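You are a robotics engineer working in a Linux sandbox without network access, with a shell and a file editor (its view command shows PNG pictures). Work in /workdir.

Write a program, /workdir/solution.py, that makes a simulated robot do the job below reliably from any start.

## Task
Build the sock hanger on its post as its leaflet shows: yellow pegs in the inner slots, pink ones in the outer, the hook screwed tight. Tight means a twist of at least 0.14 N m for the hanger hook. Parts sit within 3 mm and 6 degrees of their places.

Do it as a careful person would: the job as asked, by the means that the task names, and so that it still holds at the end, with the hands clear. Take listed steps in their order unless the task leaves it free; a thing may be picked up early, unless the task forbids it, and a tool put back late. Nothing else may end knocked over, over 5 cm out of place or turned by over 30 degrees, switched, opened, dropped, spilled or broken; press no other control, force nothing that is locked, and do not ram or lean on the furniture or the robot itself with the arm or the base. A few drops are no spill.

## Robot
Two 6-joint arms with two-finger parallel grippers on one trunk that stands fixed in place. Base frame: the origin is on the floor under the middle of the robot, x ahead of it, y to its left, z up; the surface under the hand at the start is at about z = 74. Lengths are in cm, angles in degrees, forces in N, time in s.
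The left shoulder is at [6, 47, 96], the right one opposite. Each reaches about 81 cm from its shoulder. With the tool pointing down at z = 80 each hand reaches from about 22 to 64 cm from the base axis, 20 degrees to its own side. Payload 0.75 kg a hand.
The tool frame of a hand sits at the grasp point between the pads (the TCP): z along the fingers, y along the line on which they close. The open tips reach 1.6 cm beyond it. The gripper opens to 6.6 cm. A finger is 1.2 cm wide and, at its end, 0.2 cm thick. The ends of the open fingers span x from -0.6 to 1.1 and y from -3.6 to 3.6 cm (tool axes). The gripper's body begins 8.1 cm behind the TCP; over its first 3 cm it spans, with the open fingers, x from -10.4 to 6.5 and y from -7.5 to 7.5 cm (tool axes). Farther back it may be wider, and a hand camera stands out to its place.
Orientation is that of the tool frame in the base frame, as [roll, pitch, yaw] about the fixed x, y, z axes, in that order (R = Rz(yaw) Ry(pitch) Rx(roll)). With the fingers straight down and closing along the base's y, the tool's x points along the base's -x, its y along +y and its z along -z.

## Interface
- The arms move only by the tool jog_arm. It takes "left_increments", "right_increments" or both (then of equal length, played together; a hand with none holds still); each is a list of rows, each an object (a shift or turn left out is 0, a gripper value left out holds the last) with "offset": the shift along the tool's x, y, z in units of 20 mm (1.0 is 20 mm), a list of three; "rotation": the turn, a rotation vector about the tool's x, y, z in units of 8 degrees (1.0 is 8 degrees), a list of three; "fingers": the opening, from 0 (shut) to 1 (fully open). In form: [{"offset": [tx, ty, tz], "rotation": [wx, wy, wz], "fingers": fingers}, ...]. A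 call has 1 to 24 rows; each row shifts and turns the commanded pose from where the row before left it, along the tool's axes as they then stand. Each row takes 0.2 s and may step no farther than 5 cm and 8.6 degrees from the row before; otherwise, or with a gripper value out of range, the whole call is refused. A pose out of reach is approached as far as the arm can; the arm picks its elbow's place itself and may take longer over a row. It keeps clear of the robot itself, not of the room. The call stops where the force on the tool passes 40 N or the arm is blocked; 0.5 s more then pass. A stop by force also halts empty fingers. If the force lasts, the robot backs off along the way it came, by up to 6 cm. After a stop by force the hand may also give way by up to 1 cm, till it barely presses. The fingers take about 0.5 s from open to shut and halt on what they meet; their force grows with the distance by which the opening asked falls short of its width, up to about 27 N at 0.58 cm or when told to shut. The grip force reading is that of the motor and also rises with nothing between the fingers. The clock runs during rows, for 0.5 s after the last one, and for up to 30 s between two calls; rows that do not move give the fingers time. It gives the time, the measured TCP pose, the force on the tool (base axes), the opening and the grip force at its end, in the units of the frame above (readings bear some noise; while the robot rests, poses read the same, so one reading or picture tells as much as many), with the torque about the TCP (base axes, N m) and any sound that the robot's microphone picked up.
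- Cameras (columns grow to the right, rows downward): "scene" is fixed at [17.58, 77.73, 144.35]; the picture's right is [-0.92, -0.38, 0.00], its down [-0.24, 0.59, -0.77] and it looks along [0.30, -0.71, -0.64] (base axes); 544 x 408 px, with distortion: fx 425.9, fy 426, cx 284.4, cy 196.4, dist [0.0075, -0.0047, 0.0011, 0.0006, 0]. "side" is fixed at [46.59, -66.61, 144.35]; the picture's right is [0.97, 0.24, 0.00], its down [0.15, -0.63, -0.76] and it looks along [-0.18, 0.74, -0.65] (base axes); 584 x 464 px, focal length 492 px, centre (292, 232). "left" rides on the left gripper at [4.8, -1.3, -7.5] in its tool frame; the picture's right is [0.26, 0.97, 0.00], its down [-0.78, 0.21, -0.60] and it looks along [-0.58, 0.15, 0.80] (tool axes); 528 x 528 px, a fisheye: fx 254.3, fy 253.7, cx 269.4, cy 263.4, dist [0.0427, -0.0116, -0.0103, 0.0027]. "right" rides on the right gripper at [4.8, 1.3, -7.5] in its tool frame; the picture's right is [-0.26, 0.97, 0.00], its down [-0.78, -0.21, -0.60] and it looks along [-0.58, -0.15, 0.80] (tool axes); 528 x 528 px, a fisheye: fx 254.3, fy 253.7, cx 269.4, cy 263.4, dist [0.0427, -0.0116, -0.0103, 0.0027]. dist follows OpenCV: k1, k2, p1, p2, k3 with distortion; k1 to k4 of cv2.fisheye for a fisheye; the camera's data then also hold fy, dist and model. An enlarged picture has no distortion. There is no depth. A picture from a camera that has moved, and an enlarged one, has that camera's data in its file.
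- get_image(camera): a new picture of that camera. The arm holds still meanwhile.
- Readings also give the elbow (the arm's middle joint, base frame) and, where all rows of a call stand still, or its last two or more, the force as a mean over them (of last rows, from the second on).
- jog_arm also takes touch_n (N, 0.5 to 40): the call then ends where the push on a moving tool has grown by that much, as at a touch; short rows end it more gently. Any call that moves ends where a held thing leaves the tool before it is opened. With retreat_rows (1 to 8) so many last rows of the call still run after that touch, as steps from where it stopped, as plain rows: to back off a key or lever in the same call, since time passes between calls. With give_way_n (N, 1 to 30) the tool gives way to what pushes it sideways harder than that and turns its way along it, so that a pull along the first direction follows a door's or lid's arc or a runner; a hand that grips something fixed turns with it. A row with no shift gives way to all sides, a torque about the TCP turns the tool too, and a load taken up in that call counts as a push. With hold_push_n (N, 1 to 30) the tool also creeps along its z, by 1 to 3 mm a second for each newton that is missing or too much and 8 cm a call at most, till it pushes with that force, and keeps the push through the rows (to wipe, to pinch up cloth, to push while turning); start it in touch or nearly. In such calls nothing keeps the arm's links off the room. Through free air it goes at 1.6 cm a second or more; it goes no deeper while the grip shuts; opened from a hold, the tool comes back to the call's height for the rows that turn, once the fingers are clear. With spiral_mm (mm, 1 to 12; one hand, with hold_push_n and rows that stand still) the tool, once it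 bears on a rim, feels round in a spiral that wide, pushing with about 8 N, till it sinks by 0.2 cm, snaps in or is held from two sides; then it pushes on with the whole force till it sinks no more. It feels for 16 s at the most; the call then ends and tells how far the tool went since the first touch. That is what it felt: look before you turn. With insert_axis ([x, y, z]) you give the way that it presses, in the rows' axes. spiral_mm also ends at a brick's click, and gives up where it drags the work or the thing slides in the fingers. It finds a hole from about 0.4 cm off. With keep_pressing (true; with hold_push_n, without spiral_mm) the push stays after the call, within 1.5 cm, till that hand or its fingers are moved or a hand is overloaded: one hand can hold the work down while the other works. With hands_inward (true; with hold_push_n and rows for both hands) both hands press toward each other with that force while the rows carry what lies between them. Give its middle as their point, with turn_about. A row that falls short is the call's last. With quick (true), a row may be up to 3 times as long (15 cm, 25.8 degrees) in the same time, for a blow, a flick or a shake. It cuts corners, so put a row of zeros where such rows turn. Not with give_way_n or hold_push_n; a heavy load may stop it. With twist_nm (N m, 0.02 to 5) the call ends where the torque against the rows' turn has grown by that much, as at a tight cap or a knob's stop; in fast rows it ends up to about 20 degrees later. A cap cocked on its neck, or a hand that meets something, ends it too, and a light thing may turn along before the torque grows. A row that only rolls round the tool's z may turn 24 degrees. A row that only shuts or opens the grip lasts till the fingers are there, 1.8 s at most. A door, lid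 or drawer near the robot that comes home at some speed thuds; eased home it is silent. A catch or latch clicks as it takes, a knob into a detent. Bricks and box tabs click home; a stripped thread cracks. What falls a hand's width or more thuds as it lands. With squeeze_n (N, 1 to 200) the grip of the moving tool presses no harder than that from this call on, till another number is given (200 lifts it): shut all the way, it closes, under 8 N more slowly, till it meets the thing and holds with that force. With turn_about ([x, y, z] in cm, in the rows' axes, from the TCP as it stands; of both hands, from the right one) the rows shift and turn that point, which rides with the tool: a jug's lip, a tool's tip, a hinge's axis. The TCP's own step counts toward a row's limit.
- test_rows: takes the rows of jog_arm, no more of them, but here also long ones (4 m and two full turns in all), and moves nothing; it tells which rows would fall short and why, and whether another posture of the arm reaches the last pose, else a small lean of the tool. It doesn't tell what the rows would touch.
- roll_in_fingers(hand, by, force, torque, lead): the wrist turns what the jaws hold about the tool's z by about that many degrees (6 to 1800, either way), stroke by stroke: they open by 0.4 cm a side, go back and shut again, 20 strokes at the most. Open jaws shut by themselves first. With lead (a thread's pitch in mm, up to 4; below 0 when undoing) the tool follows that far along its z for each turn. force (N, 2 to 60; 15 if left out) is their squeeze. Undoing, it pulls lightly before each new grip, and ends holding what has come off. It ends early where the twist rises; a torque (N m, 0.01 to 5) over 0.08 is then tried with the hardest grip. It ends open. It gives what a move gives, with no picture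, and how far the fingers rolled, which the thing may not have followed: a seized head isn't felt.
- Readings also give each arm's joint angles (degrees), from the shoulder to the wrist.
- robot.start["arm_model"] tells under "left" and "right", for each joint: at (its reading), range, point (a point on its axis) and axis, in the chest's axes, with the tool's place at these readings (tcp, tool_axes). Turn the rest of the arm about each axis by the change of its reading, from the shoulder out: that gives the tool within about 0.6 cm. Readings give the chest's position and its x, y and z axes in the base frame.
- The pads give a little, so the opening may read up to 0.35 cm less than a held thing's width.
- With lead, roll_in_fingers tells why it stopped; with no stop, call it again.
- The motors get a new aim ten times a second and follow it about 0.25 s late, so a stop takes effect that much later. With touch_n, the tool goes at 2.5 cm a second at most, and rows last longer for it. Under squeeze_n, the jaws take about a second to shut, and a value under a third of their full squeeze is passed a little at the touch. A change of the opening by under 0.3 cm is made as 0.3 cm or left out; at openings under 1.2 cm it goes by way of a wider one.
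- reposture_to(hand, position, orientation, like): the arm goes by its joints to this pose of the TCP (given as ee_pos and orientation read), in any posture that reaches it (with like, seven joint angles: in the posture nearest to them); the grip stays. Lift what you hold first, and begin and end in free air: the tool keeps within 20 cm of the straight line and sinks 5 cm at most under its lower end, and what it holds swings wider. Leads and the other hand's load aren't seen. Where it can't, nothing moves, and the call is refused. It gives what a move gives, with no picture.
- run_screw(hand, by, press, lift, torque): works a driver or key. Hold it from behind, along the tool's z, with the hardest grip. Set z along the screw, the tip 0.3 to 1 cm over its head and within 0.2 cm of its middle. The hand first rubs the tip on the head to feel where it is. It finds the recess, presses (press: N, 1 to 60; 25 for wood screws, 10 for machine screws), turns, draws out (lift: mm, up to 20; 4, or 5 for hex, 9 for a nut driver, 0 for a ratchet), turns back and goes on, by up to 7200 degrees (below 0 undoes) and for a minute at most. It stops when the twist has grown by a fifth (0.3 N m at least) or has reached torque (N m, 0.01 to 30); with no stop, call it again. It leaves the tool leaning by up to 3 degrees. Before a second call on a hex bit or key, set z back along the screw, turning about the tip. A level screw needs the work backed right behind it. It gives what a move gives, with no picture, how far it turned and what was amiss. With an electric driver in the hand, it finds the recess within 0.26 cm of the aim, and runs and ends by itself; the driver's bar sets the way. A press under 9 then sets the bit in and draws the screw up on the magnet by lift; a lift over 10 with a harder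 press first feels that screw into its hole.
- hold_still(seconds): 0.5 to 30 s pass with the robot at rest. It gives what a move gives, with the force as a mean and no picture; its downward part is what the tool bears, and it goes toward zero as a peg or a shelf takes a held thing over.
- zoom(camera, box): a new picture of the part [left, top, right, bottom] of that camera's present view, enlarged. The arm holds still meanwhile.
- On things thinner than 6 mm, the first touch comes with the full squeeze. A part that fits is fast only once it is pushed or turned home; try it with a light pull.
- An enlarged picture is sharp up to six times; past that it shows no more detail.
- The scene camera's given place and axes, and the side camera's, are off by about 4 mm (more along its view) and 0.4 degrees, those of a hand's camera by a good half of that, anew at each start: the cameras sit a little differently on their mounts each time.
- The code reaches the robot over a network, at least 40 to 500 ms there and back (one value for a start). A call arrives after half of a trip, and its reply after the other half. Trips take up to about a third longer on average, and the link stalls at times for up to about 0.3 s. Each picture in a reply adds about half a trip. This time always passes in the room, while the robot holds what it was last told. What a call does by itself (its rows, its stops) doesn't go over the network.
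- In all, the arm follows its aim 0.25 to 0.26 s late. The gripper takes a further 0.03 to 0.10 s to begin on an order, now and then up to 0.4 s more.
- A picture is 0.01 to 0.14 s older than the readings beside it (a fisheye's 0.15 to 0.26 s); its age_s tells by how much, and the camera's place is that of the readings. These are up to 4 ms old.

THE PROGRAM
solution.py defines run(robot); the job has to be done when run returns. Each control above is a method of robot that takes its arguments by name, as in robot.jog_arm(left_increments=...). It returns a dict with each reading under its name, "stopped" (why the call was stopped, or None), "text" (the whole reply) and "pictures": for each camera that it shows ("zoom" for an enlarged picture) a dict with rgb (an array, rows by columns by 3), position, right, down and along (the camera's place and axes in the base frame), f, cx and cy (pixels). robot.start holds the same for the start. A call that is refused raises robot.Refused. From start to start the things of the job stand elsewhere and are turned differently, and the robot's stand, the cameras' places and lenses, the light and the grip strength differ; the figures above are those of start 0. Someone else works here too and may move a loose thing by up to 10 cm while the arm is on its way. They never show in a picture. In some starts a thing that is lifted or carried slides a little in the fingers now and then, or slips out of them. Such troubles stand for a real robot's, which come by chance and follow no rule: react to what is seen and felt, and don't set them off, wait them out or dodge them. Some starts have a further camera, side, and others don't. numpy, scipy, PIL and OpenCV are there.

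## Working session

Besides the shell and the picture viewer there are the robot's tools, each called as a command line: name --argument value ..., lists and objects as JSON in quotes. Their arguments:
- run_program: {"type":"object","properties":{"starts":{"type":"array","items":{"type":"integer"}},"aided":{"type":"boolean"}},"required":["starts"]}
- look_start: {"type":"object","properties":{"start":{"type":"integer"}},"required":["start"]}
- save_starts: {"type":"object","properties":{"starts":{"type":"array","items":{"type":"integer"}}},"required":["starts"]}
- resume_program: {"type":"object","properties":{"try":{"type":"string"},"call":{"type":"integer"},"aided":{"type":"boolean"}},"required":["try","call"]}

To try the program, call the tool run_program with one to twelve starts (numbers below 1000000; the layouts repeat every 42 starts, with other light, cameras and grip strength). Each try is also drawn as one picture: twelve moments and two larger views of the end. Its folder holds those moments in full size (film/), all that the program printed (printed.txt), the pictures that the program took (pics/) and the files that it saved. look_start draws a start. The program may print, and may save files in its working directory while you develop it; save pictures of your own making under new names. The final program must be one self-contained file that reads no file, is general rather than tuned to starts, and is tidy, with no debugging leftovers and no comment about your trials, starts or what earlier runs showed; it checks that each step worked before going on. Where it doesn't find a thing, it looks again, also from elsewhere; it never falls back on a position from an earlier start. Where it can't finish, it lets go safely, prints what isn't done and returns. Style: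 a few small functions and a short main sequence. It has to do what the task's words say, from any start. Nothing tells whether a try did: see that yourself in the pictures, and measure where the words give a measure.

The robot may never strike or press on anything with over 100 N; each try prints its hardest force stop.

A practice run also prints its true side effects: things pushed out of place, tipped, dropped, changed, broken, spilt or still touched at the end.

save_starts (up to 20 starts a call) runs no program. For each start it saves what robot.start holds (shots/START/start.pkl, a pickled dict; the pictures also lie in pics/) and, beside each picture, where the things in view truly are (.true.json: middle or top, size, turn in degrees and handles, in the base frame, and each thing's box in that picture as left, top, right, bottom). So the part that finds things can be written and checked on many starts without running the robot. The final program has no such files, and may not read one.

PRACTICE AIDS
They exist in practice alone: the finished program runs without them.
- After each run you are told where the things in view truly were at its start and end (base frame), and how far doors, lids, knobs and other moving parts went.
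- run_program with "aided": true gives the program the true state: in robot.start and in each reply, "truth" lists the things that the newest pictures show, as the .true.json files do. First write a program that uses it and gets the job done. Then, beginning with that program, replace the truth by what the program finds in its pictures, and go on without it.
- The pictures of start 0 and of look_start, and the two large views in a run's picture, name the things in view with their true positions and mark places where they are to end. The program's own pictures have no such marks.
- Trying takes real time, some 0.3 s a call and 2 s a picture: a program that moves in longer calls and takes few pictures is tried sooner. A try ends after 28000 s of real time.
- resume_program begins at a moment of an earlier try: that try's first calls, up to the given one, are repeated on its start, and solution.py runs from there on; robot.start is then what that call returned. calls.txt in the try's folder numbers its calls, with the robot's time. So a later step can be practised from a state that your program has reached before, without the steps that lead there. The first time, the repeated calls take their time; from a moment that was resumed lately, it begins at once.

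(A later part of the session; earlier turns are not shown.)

```bash
cd /workdir && ls src dev && wc -l src/*.py && cat dev/lg.sh && cat build.py
```

```text
dev:
base0.py
base1.py
common.py
env.py
ev.py
hk.py
hooks.py
hubobs.pkl
lg.sh
lib.py
q.sh
shapes0.py
show.py
t1.py
t10.py
t2.py
t3.py
t4.py
t5.py
t6.py
t7.py
t8.py
t9.py
u1.py
u10.py
u11.py
u12.py
u13.py
u14.py
u15.py
u2.py
u3.py
u4.py
u5.py
u6.py
u7.py
u8.py
u9.py
viz.py
x1.py
x10.py
x11.py
x12.py
x13.py
x14.py
x15.py
x16.py
x17.py
x18.py
x2.py
x3.py
x4.py
x5.py
x6.py
x7.py
x8.py
x9.py

src:
10_geometry.py
20_parts.py
30_vision.py
40_kinematics.py
50_hand.py
60_scene.py
70_finding.py
75_survey.py
78_fitting.py
80_planning.py
85_skills.py
90_job.py
  169 src/10_geometry.py
  100 src/20_parts.py
  195 src/30_vision.py
   37 src/40_kinematics.py
  130 src/50_hand.py
   69 src/60_scene.py
  157 src/70_finding.py
  101 src/75_survey.py
  102 src/78_fitting.py
  132 src/80_planning.py
  110 src/85_skills.py
   64 src/90_job.py
 1366 total
#!/bin/bash
# usage: lg.sh RUN pattern [width]
grep -hE "$2" $1/log.txt | sed -e 's/ \+/ /g' -e 's/\[ /[/g' -e 's/ \]/]/g' | cut -c1-${3:-170}
import glob,sys,base64
args=sys.argv[1:]; state=[a for a in args if a.endswith('.pkl')]; args=[a for a in args if a not in state]
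src='\n\n'.join(open(f).read() for f in sorted(glob.glob('src/*.py')))
extra=''.join('\n\n'+open('dev/'+f+'.py').read() for f in args)
if state: extra+='\nimport base64\nSTATE=pickle.loads(base64.b64decode(%r))\n'%base64.b64encode(open(state[0],'rb').read())
open('solution.py','w').write(src+extra); compile(src+extra,'solution.py','exec')
```

```bash
cd /workdir && cat src/10_geometry.py src/20_parts.py src/30_vision.py
```

```text
import functools
import itertools

import cv2
import numpy as np
from scipy.optimize import least_squares
from scipy.spatial import ConvexHull
from scipy.spatial.transform import Rotation

# ---------------------------------------------------------------- geometry (cm, degrees, 4 x 4 poses)

X, Y, Z = np.eye(3)
inv = np.linalg.inv
norm = np.linalg.norm


def unit(v):
    return v / np.maximum(norm(v, axis=-1, keepdims=True), 1e-9)


def soft(value, low, high):
    return np.clip((value - low) / (high - low), 0, 1)


def shift(v):
    pose = np.tile(np.eye(4), np.shape(v)[:-1] + (1, 1))
    pose[..., :3, 3] = v
    return pose


def turn(rotvec):
    pose = shift(0 * rotvec)
    matrices = Rotation.from_rotvec(np.reshape(rotvec, (-1, 3)), degrees=True).as_matrix()
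    pose[..., :3, :3] = matrices.reshape(pose.shape[:-2] + (3, 3))
    return pose


def frame(origin, y, z):
    """The pose at origin with this z axis and, as nearly as can be, this y axis."""
    z = unit(np.asarray(z, float))
    x = unit(np.cross(y, z))
    pose = shift(origin)
    pose[:3, :3] = np.column_stack([x, np.cross(z, x), z])
    return pose


def apply(pose, points):
    return points @ pose[:3, :3].T + pose[:3, 3]


def rotvec(pose):
    return Rotation.from_matrix(pose[:3, :3]).as_rotvec(degrees=True)


def angle(a, b):
    return np.degrees(np.arccos(np.clip(unit(a) @ unit(b), -1, 1)))


def gap(a, b):
    """Distance and angle between two poses."""
    return norm(a[:3, 3] - b[:3, 3]), norm(rotvec(inv(a) @ b))


def blend(a, b, share):
    pose = a @ turn(share * rotvec(inv(a) @ b))
    pose[:3, 3] = a[:3, 3] + share * (b[:3, 3] - a[:3, 3])
    return pose


def box(xs, ys, zs):
    return np.array(list(itertools.product(xs, ys, zs)), float)


def ring(radius, z, count=36):
    a = np.arange(count) * 2 * np.pi / count
    return np.column_stack([radius * np.cos(a), radius * np.sin(a), np.full(count, z)])


def cylinder(radius, low, high, count=24):
    return np.vstack([ring(radius, low, count), ring(radius, high, count)])


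def rect(xs, ys, z):
    return box(xs, ys, [z])[[0, 1, 3, 2]]


def loop(points, radius=0.0):
    return [(a, b, radius) for a, b in zip(points, np.roll(points, -1, 0))]


def prism(low, high, radius=0.0):
    return loop(low, radius) + loop(high, radius) + [(a, b, radius) for a, b in zip(low, high)]


class Solids:
    """Convex bodies, each given by its corners. rim holds points along their edges, about grain apart."""

    def __init__(self, bodies, grain=0.5):
        self.corners = [np.asarray(b, float) for b in bodies]
        hulls = [ConvexHull(b) for b in self.corners]
        planes = [np.unique(hull.equations.round(5), axis=0) for hull in hulls]
        self.first = np.cumsum([0] + [len(p) for p in planes[:-1]])
        self.planes = np.vstack(planes).astype(np.float32)
        self.extent = np.vstack(self.corners)
        self.low, self.high = self.extent.min(0), self.extent.max(0)
        self.middle = (self.low + self.high) / 2
        self.size = norm(self.extent - self.middle, axis=1).max()
        lines = [np.linspace(a, b, 2 + int(norm(b - a) / grain))
                 for hull in hulls for face in hull.simplices for a, b, _ in loop(hull.points[face])]
        points = np.vstack([self.extent] + lines)
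        self.rim = points[np.unique((points / grain).round(), axis=0, return_index=True)[1]]

    def heights(self, points):
        return points.astype(np.float32) @ self.planes[:, :3].T + self.planes[:, 3]

    def distance(self, points):
        """How far each point lies outside (negative: inside)."""
        return np.maximum.reduceat(self.heights(points), self.first, axis=-1).min(-1)

    def nearest(self, points, most):
        """The least distance of these points, or most if that is less."""
        points = points[((points > self.low - most) & (points < self.high + most)).all(1)]
        return min(most, self.distance(points).min()) if len(points) else most

    def cut(self, points, eye, grow=0.0):
        """Whether a body lies on the line from each point to the eye."""
        near, far = self.heights(points) - grow, self.heights(eye) - grow
        with np.errstate(divide='ignore', invalid='ignore'):
            t = near / (near - far)
        enter = np.where(near > 0, np.where(far > 0, 2, t), 0)
        leave = np.where((near <= 0) & (far > 0), t, 1)
        return (np.maximum.reduceat(enter, self.first, axis=1)
                < np.minimum.reduceat(leave, self.first, axis=1)).any(1)


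class Shape(Solids):
    """A part: its bodies, its colour, and points on its edges (round ones have a radius)."""

    def __init__(self, colour, bodies, edges, spacing=0.14):
        super().__init__(bodies)
        self.colour = colour
        samples = []
        for a, b, radius in edges:
            count = max(1, round(norm(b - a) / spacing))
            for share in (np.arange(count) + 0.5) / count:
                for r in {radius, -radius}:
                    samples.append([*(a + share * (b - a)), *unit(b - a), r])
        samples = np.array(samples)
        self.points, self.tangents, self.radii = samples[:, :3], samples[:, 3:6], samples[:, 6:]

    def outline(self, eye):
        """The edge points that an eye (in the part's frame) sees, with their tangents."""
        points = self.points + self.radii * unit(np.cross(self.tangents, eye - self.points))
        seen = ~self.cut(points, eye, -0.012)
        return points[seen], self.tangents[seen]


def clearance(bodies, obstacles, most):
    """The least distance between two lists of (solids, pose), or most if that is less."""
    for other, place in obstacles:
        back = inv(place)
        for solids, pose in bodies:
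            pose = back @ pose
            middle = apply(pose, solids.middle)
            if norm(middle - np.clip(middle, other.low, other.high)) < solids.size + most:
                most = solids.nearest(apply(inv(pose), other.rim), other.nearest(apply(pose, solids.rim), most))
                if most <= 0:
                    return most
    return most
# ---------------------------------------------------------------- the parts, the board and the gripper

SLOTS = {'yellow': 7.8, 'pink': 13.2}  # the slots' distances from the hub's axis
ARM_TOP = 1.0
TIP = np.array([0.33, 0, 1.6])  # between the fingers' ends, in the tool frame
CAMERA = np.array([4.8, 0, -7.5])  # about where it rides
WIDE_OPEN = 6.6


def hub_shape():
    """Origin: the middle of the top face. The sockets lie on the x and y axes."""
    edges = loop(ring(3.6, 0, 72)) + loop(ring(3.6, -2.2, 72)) + [(-2.2 * Z, 0 * Z, 3.6), (Z, 2.3 * Z, 0.4)]
    for k in range(4):
        edges += loop(apply(turn(90 * k * Z), rect((1.27, 2.93), (-0.53, 0.53), 0)))
    return Shape('teal', [cylinder(3.6, -2.2, 0), cylinder(0.4, 0, 2.4, 12)], edges)


def arm_shape():
    """In the hub's frame, as it sits in the socket on the x axis."""
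    (a0, a1), (b0, b1) = [(r - 0.83, r + 0.83) for r in SLOTS.values()]
    length, width, slot, height = (1.3, 15.0), (-1.1, 1.1), (-0.57, 0.57), (0, ARM_TOP)
    tenon = ((1.3, 2.9), (-0.5, 0.5), (-2.0, 0))
    bodies = [box(length, ys, height) for ys in ((-1.1, -0.57), (0.57, 1.1))] + [box(*tenon[:2], (-2.0, ARM_TOP))]
    bodies += [box(xs, width, height) for xs in ((1.3, a0), (a1, b0), (b1, 15.0))]
    edges = []
    for xs, ys, zs in ((length, width, height), tenon, ((a0, a1), slot, height), ((b0, b1), slot, height)):
        edges += prism(rect(xs, ys, zs[0]), rect(xs, ys, zs[1]))
    return Shape('white', bodies, edges)


def peg_shape(colour):
    """Origin: under the middle of the head."""
    core, bevel = ((-0.95, 0.95), (-0.53, 0.53), (0.15, 1.05)), 0.15
    outward = unit(np.array([v for v in itertools.product((-1.0, 0, 1), repeat=3) if any(v)]))
    head = (box(*core)[:, None] + bevel * outward).reshape(-1, 3)
    neck, knee, tip = [rect((-x, x), (-0.5, 0.5), z) for x, z in ((0.75, 0), (0.75, -4.8), (0.33, -5.8))]
    edges = prism(*[rect(*core[:2], z) for z in core[2]], bevel) + loop(neck) + loop(tip)
    edges += [(a, b, 0) for a, b in zip([*neck, *knee], [*knee, *tip])]
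    return Shape(colour, [head, np.vstack([neck, knee, tip])], edges, 0.1)


def hook_shape():
    """Origin: under the middle of the disc. The wire lies in the x-z plane."""
    sweep = np.radians(np.linspace(235, -20, 9))
    wire = np.vstack([3.25 * Z, 4.8 * Z, 7.62 * Z + 2.2 * np.column_stack([np.cos(sweep), 0 * sweep, np.sin(sweep)])])
    foot, shoulder, neck = [ring(radius, z, 12) for radius, z in ((1.4, 0.6), (1.4, 2.55), (0.5, 3.25))]
    bodies = [cylinder(2.8, 0, 0.6), np.vstack([foot, shoulder, neck])]
    edges = loop(ring(2.8, 0, 48)) + loop(ring(2.8, 0.6, 48)) + loop(foot)
    edges += [(0 * Z, 0.6 * Z, 2.8), (0.6 * Z, 2.55 * Z, 1.38)]
    for a, b in zip(wire, wire[1:]):
        bodies.append(apply(frame(a, Y, b - a), cylinder(0.38, 0, norm(b - a), 8)))
        edges.append((a, b, 0.38))
    return Shape('teal', bodies, edges)


HUB, ARM, HOOK = hub_shape(), arm_shape(), hook_shape()
PEGS = {colour: peg_shape(colour) for colour in SLOTS}
NAMES = {ARM: 'arm', HOOK: 'hook', **{shape: colour + ' peg' for colour, shape in PEGS.items()}}

# The board's frame: its origin is the hub's, x points away from the robot and y along the board.
BOARD_TOP, TABLE_TOP, RACK_TOP = -9.6, -10.5, -3.2
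BOARD_X, BOARD_Y, RACK_X = (-16.3, 17.3), (-41, 41), (-0.5, 7.5)
GROUND = Solids([box((-60, 60), (-80, 80), (TABLE_TOP - 9, TABLE_TOP)),
                 box(BOARD_X, BOARD_Y, (TABLE_TOP - 9, BOARD_TOP))], 200)
POST = Solids([apply(turn(45 * Z), box((-2.3, 2.3), (-2.3, 2.3), (BOARD_TOP, -2.2)))], 0.8)
RACKS = Solids([box((x - 1.25, x + 1.25), (-38.7, -18.4), (RACK_TOP - 1, RACK_TOP)) for x in RACK_X]
               + [box((x - 1.25, x + 1.25), ys, (BOARD_TOP, RACK_TOP)) for x in RACK_X
                  for ys in ((-38.7, -37.7), (-19.4, -18.4))], 0.8)
RESTS = Solids([box((x - 1.6, x + 1.6), (y - 0.4, y + 0.4), (BOARD_TOP, BOARD_TOP + 2.4))
                for x in (-10.8, -3.8, 3.2, 10.2) for y in (26.3, 32.8)], 0.8)
LEAFLET = Solids([np.vstack([box((17.8, 42), (-27, 28), [TABLE_TOP]), box((37, 42), (-27, 28), [17])])], 3)
STAND = Solids([box((-40, 18), (-65, 65), (0, 84))], 200)  # what the robot stands on, in the base frame


def blade(opening, side):
    """A finger's end and its section 4.7 cm farther back."""
    sections = (((-0.17, 0.84), (0, 0.146), 1.6), ((-2.02, 1.71), (0.55, 2.45), -3.1))
    return [(rect(*section) + opening / 2 * Y) * [1, side, 1] for section in sections]


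@functools.cache
def fingers(opening):
    bodies, edges = [], []
    for side in (-1, 1):
        tip, middle = blade(opening, side)
        ys = side * (opening / 2 + np.array([0.7, 2.85]))
        knuckle = np.vstack([middle, box((-2.8, 2.9), ys, (-4.1, -5.3)), box((-2.1, 2.1), ys, [-7.7])])
        bodies += [np.vstack([tip, middle]), knuckle]
        edges += loop(tip) + [(a, a + 0.7 * (b - a), 0) for a, b in zip(tip, middle)]
    return Shape('grey', bodies, edges, 0.1)


RAIL = Solids([box((-2.2, 2.2), (-7.6, 7.6), (-10.3, -7.7))], 1.0)
HOUSING = Solids([box((2, 6.7), (-2.4, 2.4), (-10.3, -7.0)), box((-4.2, 2.5), (-2.5, 2.5), (-14, -8.3)),
                  box((-10.5, -4), (-2.8, 2.8), (-14.6, -10)), cylinder(4.2, -24, -14, 8)], 1.0)
LIMBS = Solids([box((-3, 9), (-5, 5), (0, 33))], 3), Solids([cylinder(3.8, -3, 30, 8)], 3)


def gripper(pose, opening):
    return [(fingers(round(opening, 1)), pose), (RAIL, pose), (HOUSING, pose)]
# ---------------------------------------------------------------- pictures and fitting parts to them


class View:
    """One picture with its camera. pose is the camera's place in the base frame, as read."""

    def __init__(self, picture):
        self.pose = shift(picture['position'])
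        self.pose[:3, :3] = Rotation.from_matrix(
            np.column_stack([picture[k] for k in ('right', 'down', 'along')])).as_matrix()
        self.focal = np.array([picture['f'], picture.get('fy', picture['f'])])
        self.centre = np.array([picture['cx'], picture['cy']]) - 0.5
        self.fisheye = picture['dist'] if picture.get('model') == 'fisheye' else None
        self.rgb = picture['rgb']
        self.image = cv2.GaussianBlur(self.rgb.astype(np.float32), (0, 0), 0.8) + 12
        self.masks = {}
        self.screens = []

    def bend(self, theta):
        return theta * np.polyval([*self.fisheye[::-1], 1], theta ** 2)

    def project(self, points):
        """Pixels of points given in the camera's frame."""
        flat = points[..., :2]
        if self.fisheye is None:
            return flat / np.maximum(points[..., 2:], 0.1) * self.focal + self.centre
        theta = np.arctan2(norm(flat, axis=-1, keepdims=True), points[..., 2:])
        return unit(flat) * self.bend(np.minimum(theta, 1.4)) * self.focal + self.centre

    def rays(self, pixels):
        flat = (pixels - self.centre) / self.focal
        if self.fisheye is None:
            return unit(np.concatenate([flat, np.ones_like(flat[..., :1])], -1))
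        table = np.linspace(0, 1.4, 200)
        theta = np.interp(norm(flat, axis=-1, keepdims=True), self.bend(table), table)
        return np.concatenate([unit(flat) * np.sin(theta), np.cos(theta)], -1)

    def inside(self, pixels, margin=2):
        return ((pixels > margin) & (pixels < np.array(self.rgb.shape[1::-1]) - 1 - margin)).all(-1)

    def sees(self, points):
        return (self.inside(self.project(points)) & (points[:, 2] > 0)).any()

    def hidden(self):
        """The pixels that fingers and known parts cover."""
        covered = np.zeros(self.rgb.shape[:2], np.uint8)
        for solids, place, _ in self.screens:
            if isinstance(solids, Shape):
                covered |= silhouette(self, solids, place)
        return covered

    def mask(self, colour):
        """How well each pixel matches a part's colour, from 0 to 1."""
        if colour not in self.masks:
            r, g, b = np.moveaxis(np.log(self.image), 2, 0)
            self.masks[colour] = {
                'teal': lambda: soft(np.minimum(g, b + 0.05) - r, 0.2, 0.42),
                'yellow': lambda: soft(g - b, 0.62, 0.95) * soft(r - g, 0.65, 0.45),
                'pink': lambda: soft(r - g, 0.22, 0.36) * soft(b - g, -0.12, 0.02),
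                'white': lambda: soft(r - b, 0.42, 0.24) * soft(g - r, 0.12, 0.04) * soft(r - g, 0.3, 0.2)
                * soft(g, 4.1, 4.5),
                'grey': lambda: soft(r - b, 0.42, 0.24) * soft(g - r, 0.12, 0.04),
            }[colour]().astype(np.float32)
        return self.masks[colour]


def sample(image, pixels):
    return cv2.remap(image, pixels.astype(np.float32), None, cv2.INTER_LINEAR, borderMode=cv2.BORDER_REPLICATE)


def nudge(pose, pivot, step):
    """Shift a pose by step[:3] and turn it by step[3:] about a point, all in its own frame."""
    return pose @ shift(pivot + step[:3]) @ turn(step[3:]) @ shift(-pivot)


class EdgeScan:
    """Edge strength across a part's outline, for a part at a pose in the camera's frame."""

    def __init__(self, view, shape, pose, span, most=420):
        eye = inv(pose)[:3, 3]
        points, tangents = shape.outline(eye)
        total = len(points)
        keep = view.inside(view.project(apply(pose, points))) & (norm(np.cross(tangents, unit(eye - points)), axis=1) > 0.2)
        for solids, place, grow in view.screens:
            keep &= ~solids.cut(apply(inv(place) @ pose, points), inv(place)[:3, 3], grow)
        self.share = keep.sum() / max(total, 1)
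        keep = np.flatnonzero(keep)[::max(1, int(np.ceil(keep.sum() / most)))]
        self.view, self.points, tangents = view, points[keep], tangents[keep]
        if len(keep) < 12:
            self.share = 0
            return
        self.pixels = view.project(apply(pose, self.points))
        along = unit(view.project(apply(pose, self.points + 0.01 * tangents)) - self.pixels)
        self.across = along[:, ::-1] * [-1, 1]
        self.steps = np.arange(-span - 1, span + 2)
        line = self.pixels[:, None] + self.steps[:, None] * self.across[:, None]
        tone = sum(sample(view.image, line + k * along[:, None]) for k in (-1.5, 0, 1.5)) / 3
        slope = norm(np.gradient(tone, axis=1), axis=2)
        strength = slope ** 2 / (slope ** 2 + (0.03 * tone.mean(2)) ** 2)
        strength *= (slope / (cv2.dilate(slope, np.ones((1, 5))) + 1e-6)) ** 4
        self.inner = True
        for side in (-1, 1):
            beyond = apply(inv(pose), 200 * view.rays(self.pixels + 2 * side * self.across))
            solid = shape.cut(beyond, eye)
            match = sample(view.mask(shape.colour), line + 2.5 * side * self.across[:, None])
            strength *= np.where(solid[:, None], 0.35 + 0.65 * match, 1 - 0.6 * match)
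            self.inner &= solid
        self.strength = strength * view.inside(line, 1)

    def offsets(self, pose):
        return ((self.view.project(apply(pose, self.points)) - self.pixels) * self.across).sum(1)

    def pull(self, pose, width):
        """For each point: how far off the likeliest edge lies, and how sure that is."""
        apart = self.steps - self.offsets(pose)[:, None]
        weight = self.strength * np.exp(-0.5 * (apart / width) ** 2)
        total = weight.sum(1)
        return (weight * apart).sum(1) / (total + 1e-9), total / (total + 0.25) * (~self.inner | (width < 5))


class Fit:
    """A part's pose in the camera's frame, the share of its outline in view and how much of that matches."""

    def __init__(self, pose, share=0.0, match=0.0, info=None):
        self.pose, self.share, self.match, self.info = pose, share, match, info


def fit(view, shape, guess, slack=(0.5, 4.0), span=12, axes=np.eye(3), start=None):
    """Draw a part's outline, from the guess or from another start, onto the edges within span pixels.

    slack: how far (cm, degrees) the guess may be off, along and about these axes of the part's frame."""
    pose, basis = guess if start is None else start, np.kron(np.eye(2), axes)
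    stiffness = basis / np.concatenate([np.broadcast_to(s, 3) for s in slack]) ** 2.0 @ basis.T
    probes = [nudge(np.eye(4), shape.middle, 0.01 * e) for e in np.eye(6)]
    widths = [w for w in (24, 16, 11, 8, 5.5, 4, 2.8, 2, 1.4, 1.2) if w <= span / 2]
    for k, width in enumerate(widths):
        if k % 2 == 0:
            scan = EdgeScan(view, shape, pose, int(2.5 * width + 2))
            if not scan.share:
                return Fit(pose)
            slopes = np.column_stack([scan.offsets(pose @ probe) / 0.01 for probe in probes])
        for _ in range(4):
            miss, sure = scan.pull(pose, width)
            weighted = slopes.T * sure / (width + 1) ** 2 / 2
            away = inv(pose) @ guess
            back = np.concatenate([apply(away, shape.middle) - shape.middle, rotvec(away)])
            info = weighted @ slopes
            pose = nudge(pose, shape.middle, 1.3 * np.linalg.solve(info + stiffness, weighted @ miss + stiffness @ back))
    miss, sure = scan.pull(pose, 1.0)
    return Fit(pose, scan.share, np.average(sure * (abs(miss) < 0.8), weights=1 - 0.7 * scan.inner),
               info / 100 + stiffness)


def match_outlines(view, shape, poses, reach):
    """Slide the silhouette of each pose (all about one point) by up to reach over the part's colour.

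    Gives the best score and its pose."""
    middle = apply(poses[0], shape.middle)
    facing = frame(0 * Z, Y, middle)
    cell = shape.size / 32
    focal, half, slide = norm(middle) / cell, 42, int(reach / cell) + 1
    axis = np.arange(-half - slide, half + slide + 1) / focal
    rays = apply(facing, np.dstack([*np.meshgrid(axis, axis), np.ones((len(axis),) * 2)]))
    pixels = view.project(rays)
    known = view.inside(pixels, 0) & (rays[..., 2] > 0.1)
    known &= sample(view.hidden(), pixels) == 0
    patch = np.where(known, 2 * sample(view.mask(shape.colour), pixels) - 1, -0.1).astype(np.float32)
    away = norm(np.dstack(np.mgrid[-slide:slide + 1, -slide:slide + 1]), axis=2) / slide
    found = []
    for pose in poses:
        stencil = np.zeros((2 * half + 1,) * 2, np.uint8)
        local = inv(facing) @ pose
        for body in shape.corners:
            p = apply(local, body)
            corners = ((p[:, :2] / np.maximum(p[:, 2:], 0.1) * focal + half) * 8).astype(np.int32)
            cv2.fillConvexPoly(stencil, cv2.convexHull(corners), 1, shift=3)
        halo = cv2.dilate(stencil, np.ones((9, 9), np.uint8)) - stencil
        scores = cv2.matchTemplate(patch, (stencil - 0.5 * halo).astype(np.float32), cv2.TM_CCORR)
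        scores -= 0.5 * halo.sum() + 0.05 * stencil.sum() * away ** 2
        row, col = np.unravel_index(scores.argmax(), scores.shape)
        moved = unit(apply(facing, np.array([col - slide, row - slide, focal]))) * norm(middle)
        found.append((scores[row, col] * cell ** 2, shift(moved - middle) @ pose))
    return max(found, key=lambda f: f[0])


def silhouette(view, solids, pose):
    """The pixels that bodies at this pose in the camera's frame cover."""
    covered = np.zeros(view.rgb.shape[:2], np.uint8)
    for body in solids.corners:
        points = apply(pose, body)
        points = (points[:, None] + np.linspace(0, 1, 9)[:, None, None, None] * (points - points[:, None])).reshape(-1, 3)
        points = points[points[:, 2] > 0.5]
        if len(points):
            cv2.fillConvexPoly(covered, cv2.convexHull(np.clip(view.project(points), -3e4, 3e4).astype(np.int32)), 1)
    return covered
```

```bash
cd /workdir && cat src/40_kinematics.py src/50_hand.py src/60_scene.py
```

```text
# ---------------------------------------------------------------- the arms' kinematics

UPPER_ARM, FOREARM, HAND = np.array([6.0, 0, 30]), 30.0, 20.0
AXES = np.array([Z, Y, Y, Z, Y, Z])
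LOW = np.array([-175.0, -104, 2, -175, -105, -175])
HIGH = np.array([175.0, 70, 178, 175, 126, 175])


def links(shoulder, joints):
    """The frames of the six joints and of the TCP, for one set of joint angles or for many."""
    joints = np.asarray(joints, float)
    pose = np.broadcast_to(shift(shoulder), joints.shape[:-1] + (4, 4))
    frames = []
    for k, link in enumerate((0 * Z, 0 * Z, UPPER_ARM, 0 * Z, FOREARM * Z, 0 * Z)):
        pose = pose @ shift(link) @ turn(joints[..., k, None] * AXES[k])
        frames.append(pose)
    return frames + [pose @ shift(HAND * Z)]


def solve(shoulder, poses):
    """Joint angles (elbow up, wrist bent down) for one TCP pose or for many; a stretched arm where it's too far."""
    wrist = poses[..., :3, 3] - HAND * poses[..., :3, 2] - shoulder
    upper, kink = norm(UPPER_ARM), np.arctan2(UPPER_ARM[0], UPPER_ARM[2])
    bend = np.arccos(np.clip(((wrist ** 2).sum(-1) - upper ** 2 - FOREARM ** 2) / (2 * upper * FOREARM), -1, 1))
    waist = np.arctan2(wrist[..., 1], wrist[..., 0])
    lean = (np.arctan2(norm(wrist[..., :2], axis=-1), wrist[..., 2])
            - np.arctan2(FOREARM * np.sin(bend), upper + FOREARM * np.cos(bend)))
    forearm = turn(np.degrees(waist)[..., None] * Z) @ turn(np.degrees(lean + bend)[..., None] * Y)
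    r = np.swapaxes(forearm[..., :3, :3], -1, -2) @ poses[..., :3, :3]
    return np.degrees(np.stack([waist, lean - kink, bend + kink, np.arctan2(r[..., 1, 2], r[..., 0, 2]),
                                np.arccos(np.clip(r[..., 2, 2], -1, 1)), np.arctan2(r[..., 2, 1], -r[..., 2, 0])], -1))


def strain(joints):
    """0 for an easy posture; it grows toward limits, a stretched elbow or a straight wrist, and is endless there."""
    spare = np.minimum(joints - np.maximum(LOW + 5, [-90, -90, 30, -180, 13, -180]), HIGH - 5 - joints)
    return np.where(spare.min(-1) > 0, (soft(spare, np.array([10, 8, 22, 25, 15, 25]), 0) ** 2).sum(-1), np.inf)
# ---------------------------------------------------------------- a hand with its camera

SAG = np.array([0, -0.3, -0.15, 0, -0.05, 0])  # how far a joint's aim lies from where it rests, on average
FRICTION = np.array([0.12, 0.75, 0.4, 0.2, 0.25, 0.2])  # and how much farther ahead while it moves


class Trouble(Exception):
    """A step didn't work out."""


class Part:
    """play: by how many degrees the part may be turned from its known pose."""
    seated, play = False, 4.0

    def __init__(self, shape, pose):
        self.shape, self.pose = shape, pose


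def read_pose(reply, name):
    pose = shift(reply[name + '_ee_pos'])
    pose[:3, :3] = Rotation.from_euler('xyz', reply[name + '_orientation'], degrees=True).as_matrix()
    return pose


def row_between(a, b):
    step = inv(a) @ b
    return {'offset': (step[:3, 3] / 2).tolist(), 'rotation': (rotvec(step) / 8).tolist()}


class Hand:
    """joints and pose are the readings put right by offsets; target is where the joints were last sent.

    held is the part in the fingers and grasp tells how it sits there."""

    def __init__(self, robot, name):
        self.robot, self.name = robot, name
        self.shoulder = np.add(robot.start['chest position'], robot.start['arm_model'][name]['point'][1])
        self.home = np.array([-20.0 * np.sign(self.shoulder[1]), -18, 100, 0, 95, 0])
        self.lens = View(robot.start['pictures'][name])
        self.mount = self.given_mount = inv(read_pose(robot.start, name)) @ self.lens.pose
        self.offsets, self.bias = np.zeros(6), np.zeros(6)
        self.held = self.grasp = None
        self.update(robot.start)
        self.restart()

    def update(self, reply):
        self.reply, self.opening = reply, reply[self.name + '_grip_width']
        self.reading = solve(self.shoulder, read_pose(reply, self.name))
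        self.joints = self.reading + self.offsets
        self.pose = self.pose_at(self.joints)
        if self.held:
            self.held.pose = self.pose @ inv(self.grasp.pose)

    def restart(self):
        """Go on from where the arm stands, as the robot does after a stop."""
        self.aim, self.target, self.way = self.reading, self.joints, np.zeros(6)

    def pose_at(self, joints):
        return links(self.shoulder, joints)[-1]

    def joints_for(self, poses):
        return solve(self.shoulder, poses)

    def jog(self, rows, **options):
        """Play rows; gives why the robot stopped, if it did."""
        for first in range(0, len(rows), 24):
            self.update(self.robot.jog_arm(**{self.name + '_increments': rows[first:first + 24]}, **options))
            if self.reply['stopped']:
                self.restart()
                return self.reply['stopped']

    def follow(self, path, pace=3.5, still=2, **options):
        """Go through these joint angles, pace cm a row at most, aiming ahead of sag and friction."""
        poses = [self.pose_at(self.aim)]
        for joints in path:
            self.way = np.clip(self.way + (joints - self.target) / 0.2, -1, 1)
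            aim = joints - self.offsets + SAG + FRICTION * self.way + self.bias
            for count in itertools.count(1):
                steps = self.pose_at(np.linspace(self.aim, aim, count + 1))
                if all(far <= pace and turned < 8.3 for far, turned in map(gap, steps, steps[1:])):
                    break
            poses += list(steps[1:])
            self.aim, self.target = aim, joints
        stopped = self.jog(list(map(row_between, poses, poses[1:])) + [{}] * still, **options)
        if stopped and not options:
            raise Trouble(f'the {self.name} hand was stopped: {stopped}')
        return stopped

    def line_to(self, pose, step=1.0, **options):
        start = self.pose_at(self.target)
        far, turned = gap(start, pose)
        count = 1 + int(max(far / step, turned / 7))
        path = self.joints_for(np.array([blend(start, pose, (k + 1) / count) for k in range(count)]))
        if not ((path > LOW) & (path < HIGH)).all() or abs(np.diff([self.target, *path], axis=0)).max() > 40:
            raise Trouble(f"the {self.name} hand can't go straight there")
        return self.follow(path, **options)

    def settle(self, within, tries=3):
        """In free air: correct the aim till the tool is this near to its target."""
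        for _ in range(tries):
            if gap(self.pose, self.pose_at(self.target))[0] < within:
                break
            self.bias = np.clip(self.bias + 0.8 * (self.target - self.joints), -2, 2)
            self.follow([self.target])

    def set_fingers(self, opening, **options):
        self.jog([{'fingers': min(opening / WIDE_OPEN, 1.0)}], **options)

    def bodies(self, joints=None, opening=None):
        """The gripper and the arm's links, as (solids, pose)."""
        frames = links(self.shoulder, self.joints if joints is None else joints)
        return gripper(frames[-1], self.opening if opening is None else opening) + list(zip(LIMBS, frames[1:4:2]))

    def look(self, points=None):
        """A picture, enlarged around these points of the base frame if any are given."""
        if points is None:
            view = View(self.robot.get_image(camera=self.name)['pictures'][self.name])
        else:
            local = apply(inv(self.pose @ self.mount), points)
            flat = np.clip(local[:, :2] / np.maximum(local[:, 2:], 0.1), -1.25, 1.25)
            window = (flat.min(0) + flat.max(0)) / 2 + np.clip(np.ptp(flat, axis=0).max() / 2, 0.2, 0.75) * box(
                (-1, 1), (-1, 1), [0])[:, :2]
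            pixels = self.lens.project(np.column_stack([window, np.ones(4)]))
            half = abs(pixels - pixels.mean(0)).mean()
            middle = np.clip(pixels.mean(0), half, np.array(self.lens.rgb.shape[1::-1]) - half)
            corners = [int(v) for v in (*(middle - half), *(middle + half))]
            view = View(self.robot.zoom(camera=self.name, box=corners)['pictures']['zoom'])
        view.reading = self.joints_for(view.pose @ inv(self.given_mount))
        view.pose = self.pose_at(view.reading + self.offsets) @ self.mount
        return view
# ---------------------------------------------------------------- what stands where, and ways around it


class Scene:
    def __init__(self, robot):
        self.hands = [Hand(robot, name) for name in ('left', 'right')]
        self.hub = Part(HUB, shift([45, 0, 84.5]) @ turn(-45 * Z))  # only to steer by till the hub is found
        self.hub.seated, self.hub.play = True, 1.5
        self.parts = []
        self.random = np.random.default_rng(0)

    @property
    def board(self):
        return self.hub.pose @ turn(45 * Z)

    def other(self, hand):
        return self.hands[hand is self.hands[0]]

    def things(self, but=()):
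        """All that isn't the robot's or in its hands, as (solids, pose)."""
        but = [*but, *(hand.held for hand in self.hands)]
        return ([(solids, self.board) for solids in (GROUND, POST, RACKS, RESTS, LEAFLET)] + [(STAND, np.eye(4))]
                + [(part.shape, part.pose) for part in [self.hub] + self.parts if part not in but])

    def obstacles(self, hand):
        other = self.other(hand)
        return self.things() + other.bodies() + ([(other.held.shape, other.held.pose)] if other.held else [])

    def room(self, hand, joints, most, obstacles=None):
        """The clearance of a hand, with what it holds, in this posture."""
        load = [(hand.held.shape, hand.pose_at(joints) @ inv(hand.grasp.pose))] if hand.held else []
        return clearance(load + hand.bodies(joints), obstacles or self.obstacles(hand), most)

    def is_free(self, hand, path, margin):
        """Whether a path keeps the margin; toward ends that lie nearer to something, less will do."""
        obstacles = self.obstacles(hand)
        steps = np.vstack([np.linspace(a, b, 2 + int((abs(b - a) @ [1, 1, 0.8, 0.4, 0.4, 0.2]) / 1.5))
                           for a, b in zip(path, path[1:])])
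        ends = [self.room(hand, joints, margin, obstacles) for joints in (path[0], path[-1])]
        run = 0.25 * np.arange(len(steps))
        needs = np.minimum(margin, np.minimum(ends[0] + run, ends[1] + run[::-1]) - 0.4)
        return all(self.room(hand, steps[k], margin, obstacles) >= needs[k]
                   for k in self.random.permutation(len(steps)) if needs[k] > 0)

    def route(self, hand, goal):
        start, up = hand.target, np.array([0, -1.0, 0, 0, 0, 0])
        detours = [[]] + [[start + a * up, goal + a * up] for a in (5, 10, 16, 24)] + [[hand.home]]
        for _ in range(25):
            via = (start + goal) / 2 + 15 * up + self.random.normal(0, [10, 10, 12, 25, 20, 30])
            detours.append([start + 6 * up, np.clip(via, [-90, -60, 35, -165, 20, -165], HIGH - 10), goal + 6 * up])
        for margin in (2.0, 1.0):
            for detour in detours:
                if self.is_free(hand, [start, *detour, goal], margin):
                    return [*detour, goal]

    def travel(self, hand, goal):
        path = self.route(hand, goal)
        if path is None:
            self.park(self.other(hand))
            path = self.route(hand, goal)
        if path is None:
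            raise Trouble(f'the {hand.name} hand finds no free way')
        hand.bias *= 0.5
        hand.follow(path, pace=2.5 if hand.held else 4.0)

    def park(self, hand):
        path = abs(hand.target - hand.home).max() > 3 and self.route(hand, hand.home)
        if path:
            hand.follow(path, still=0)
```

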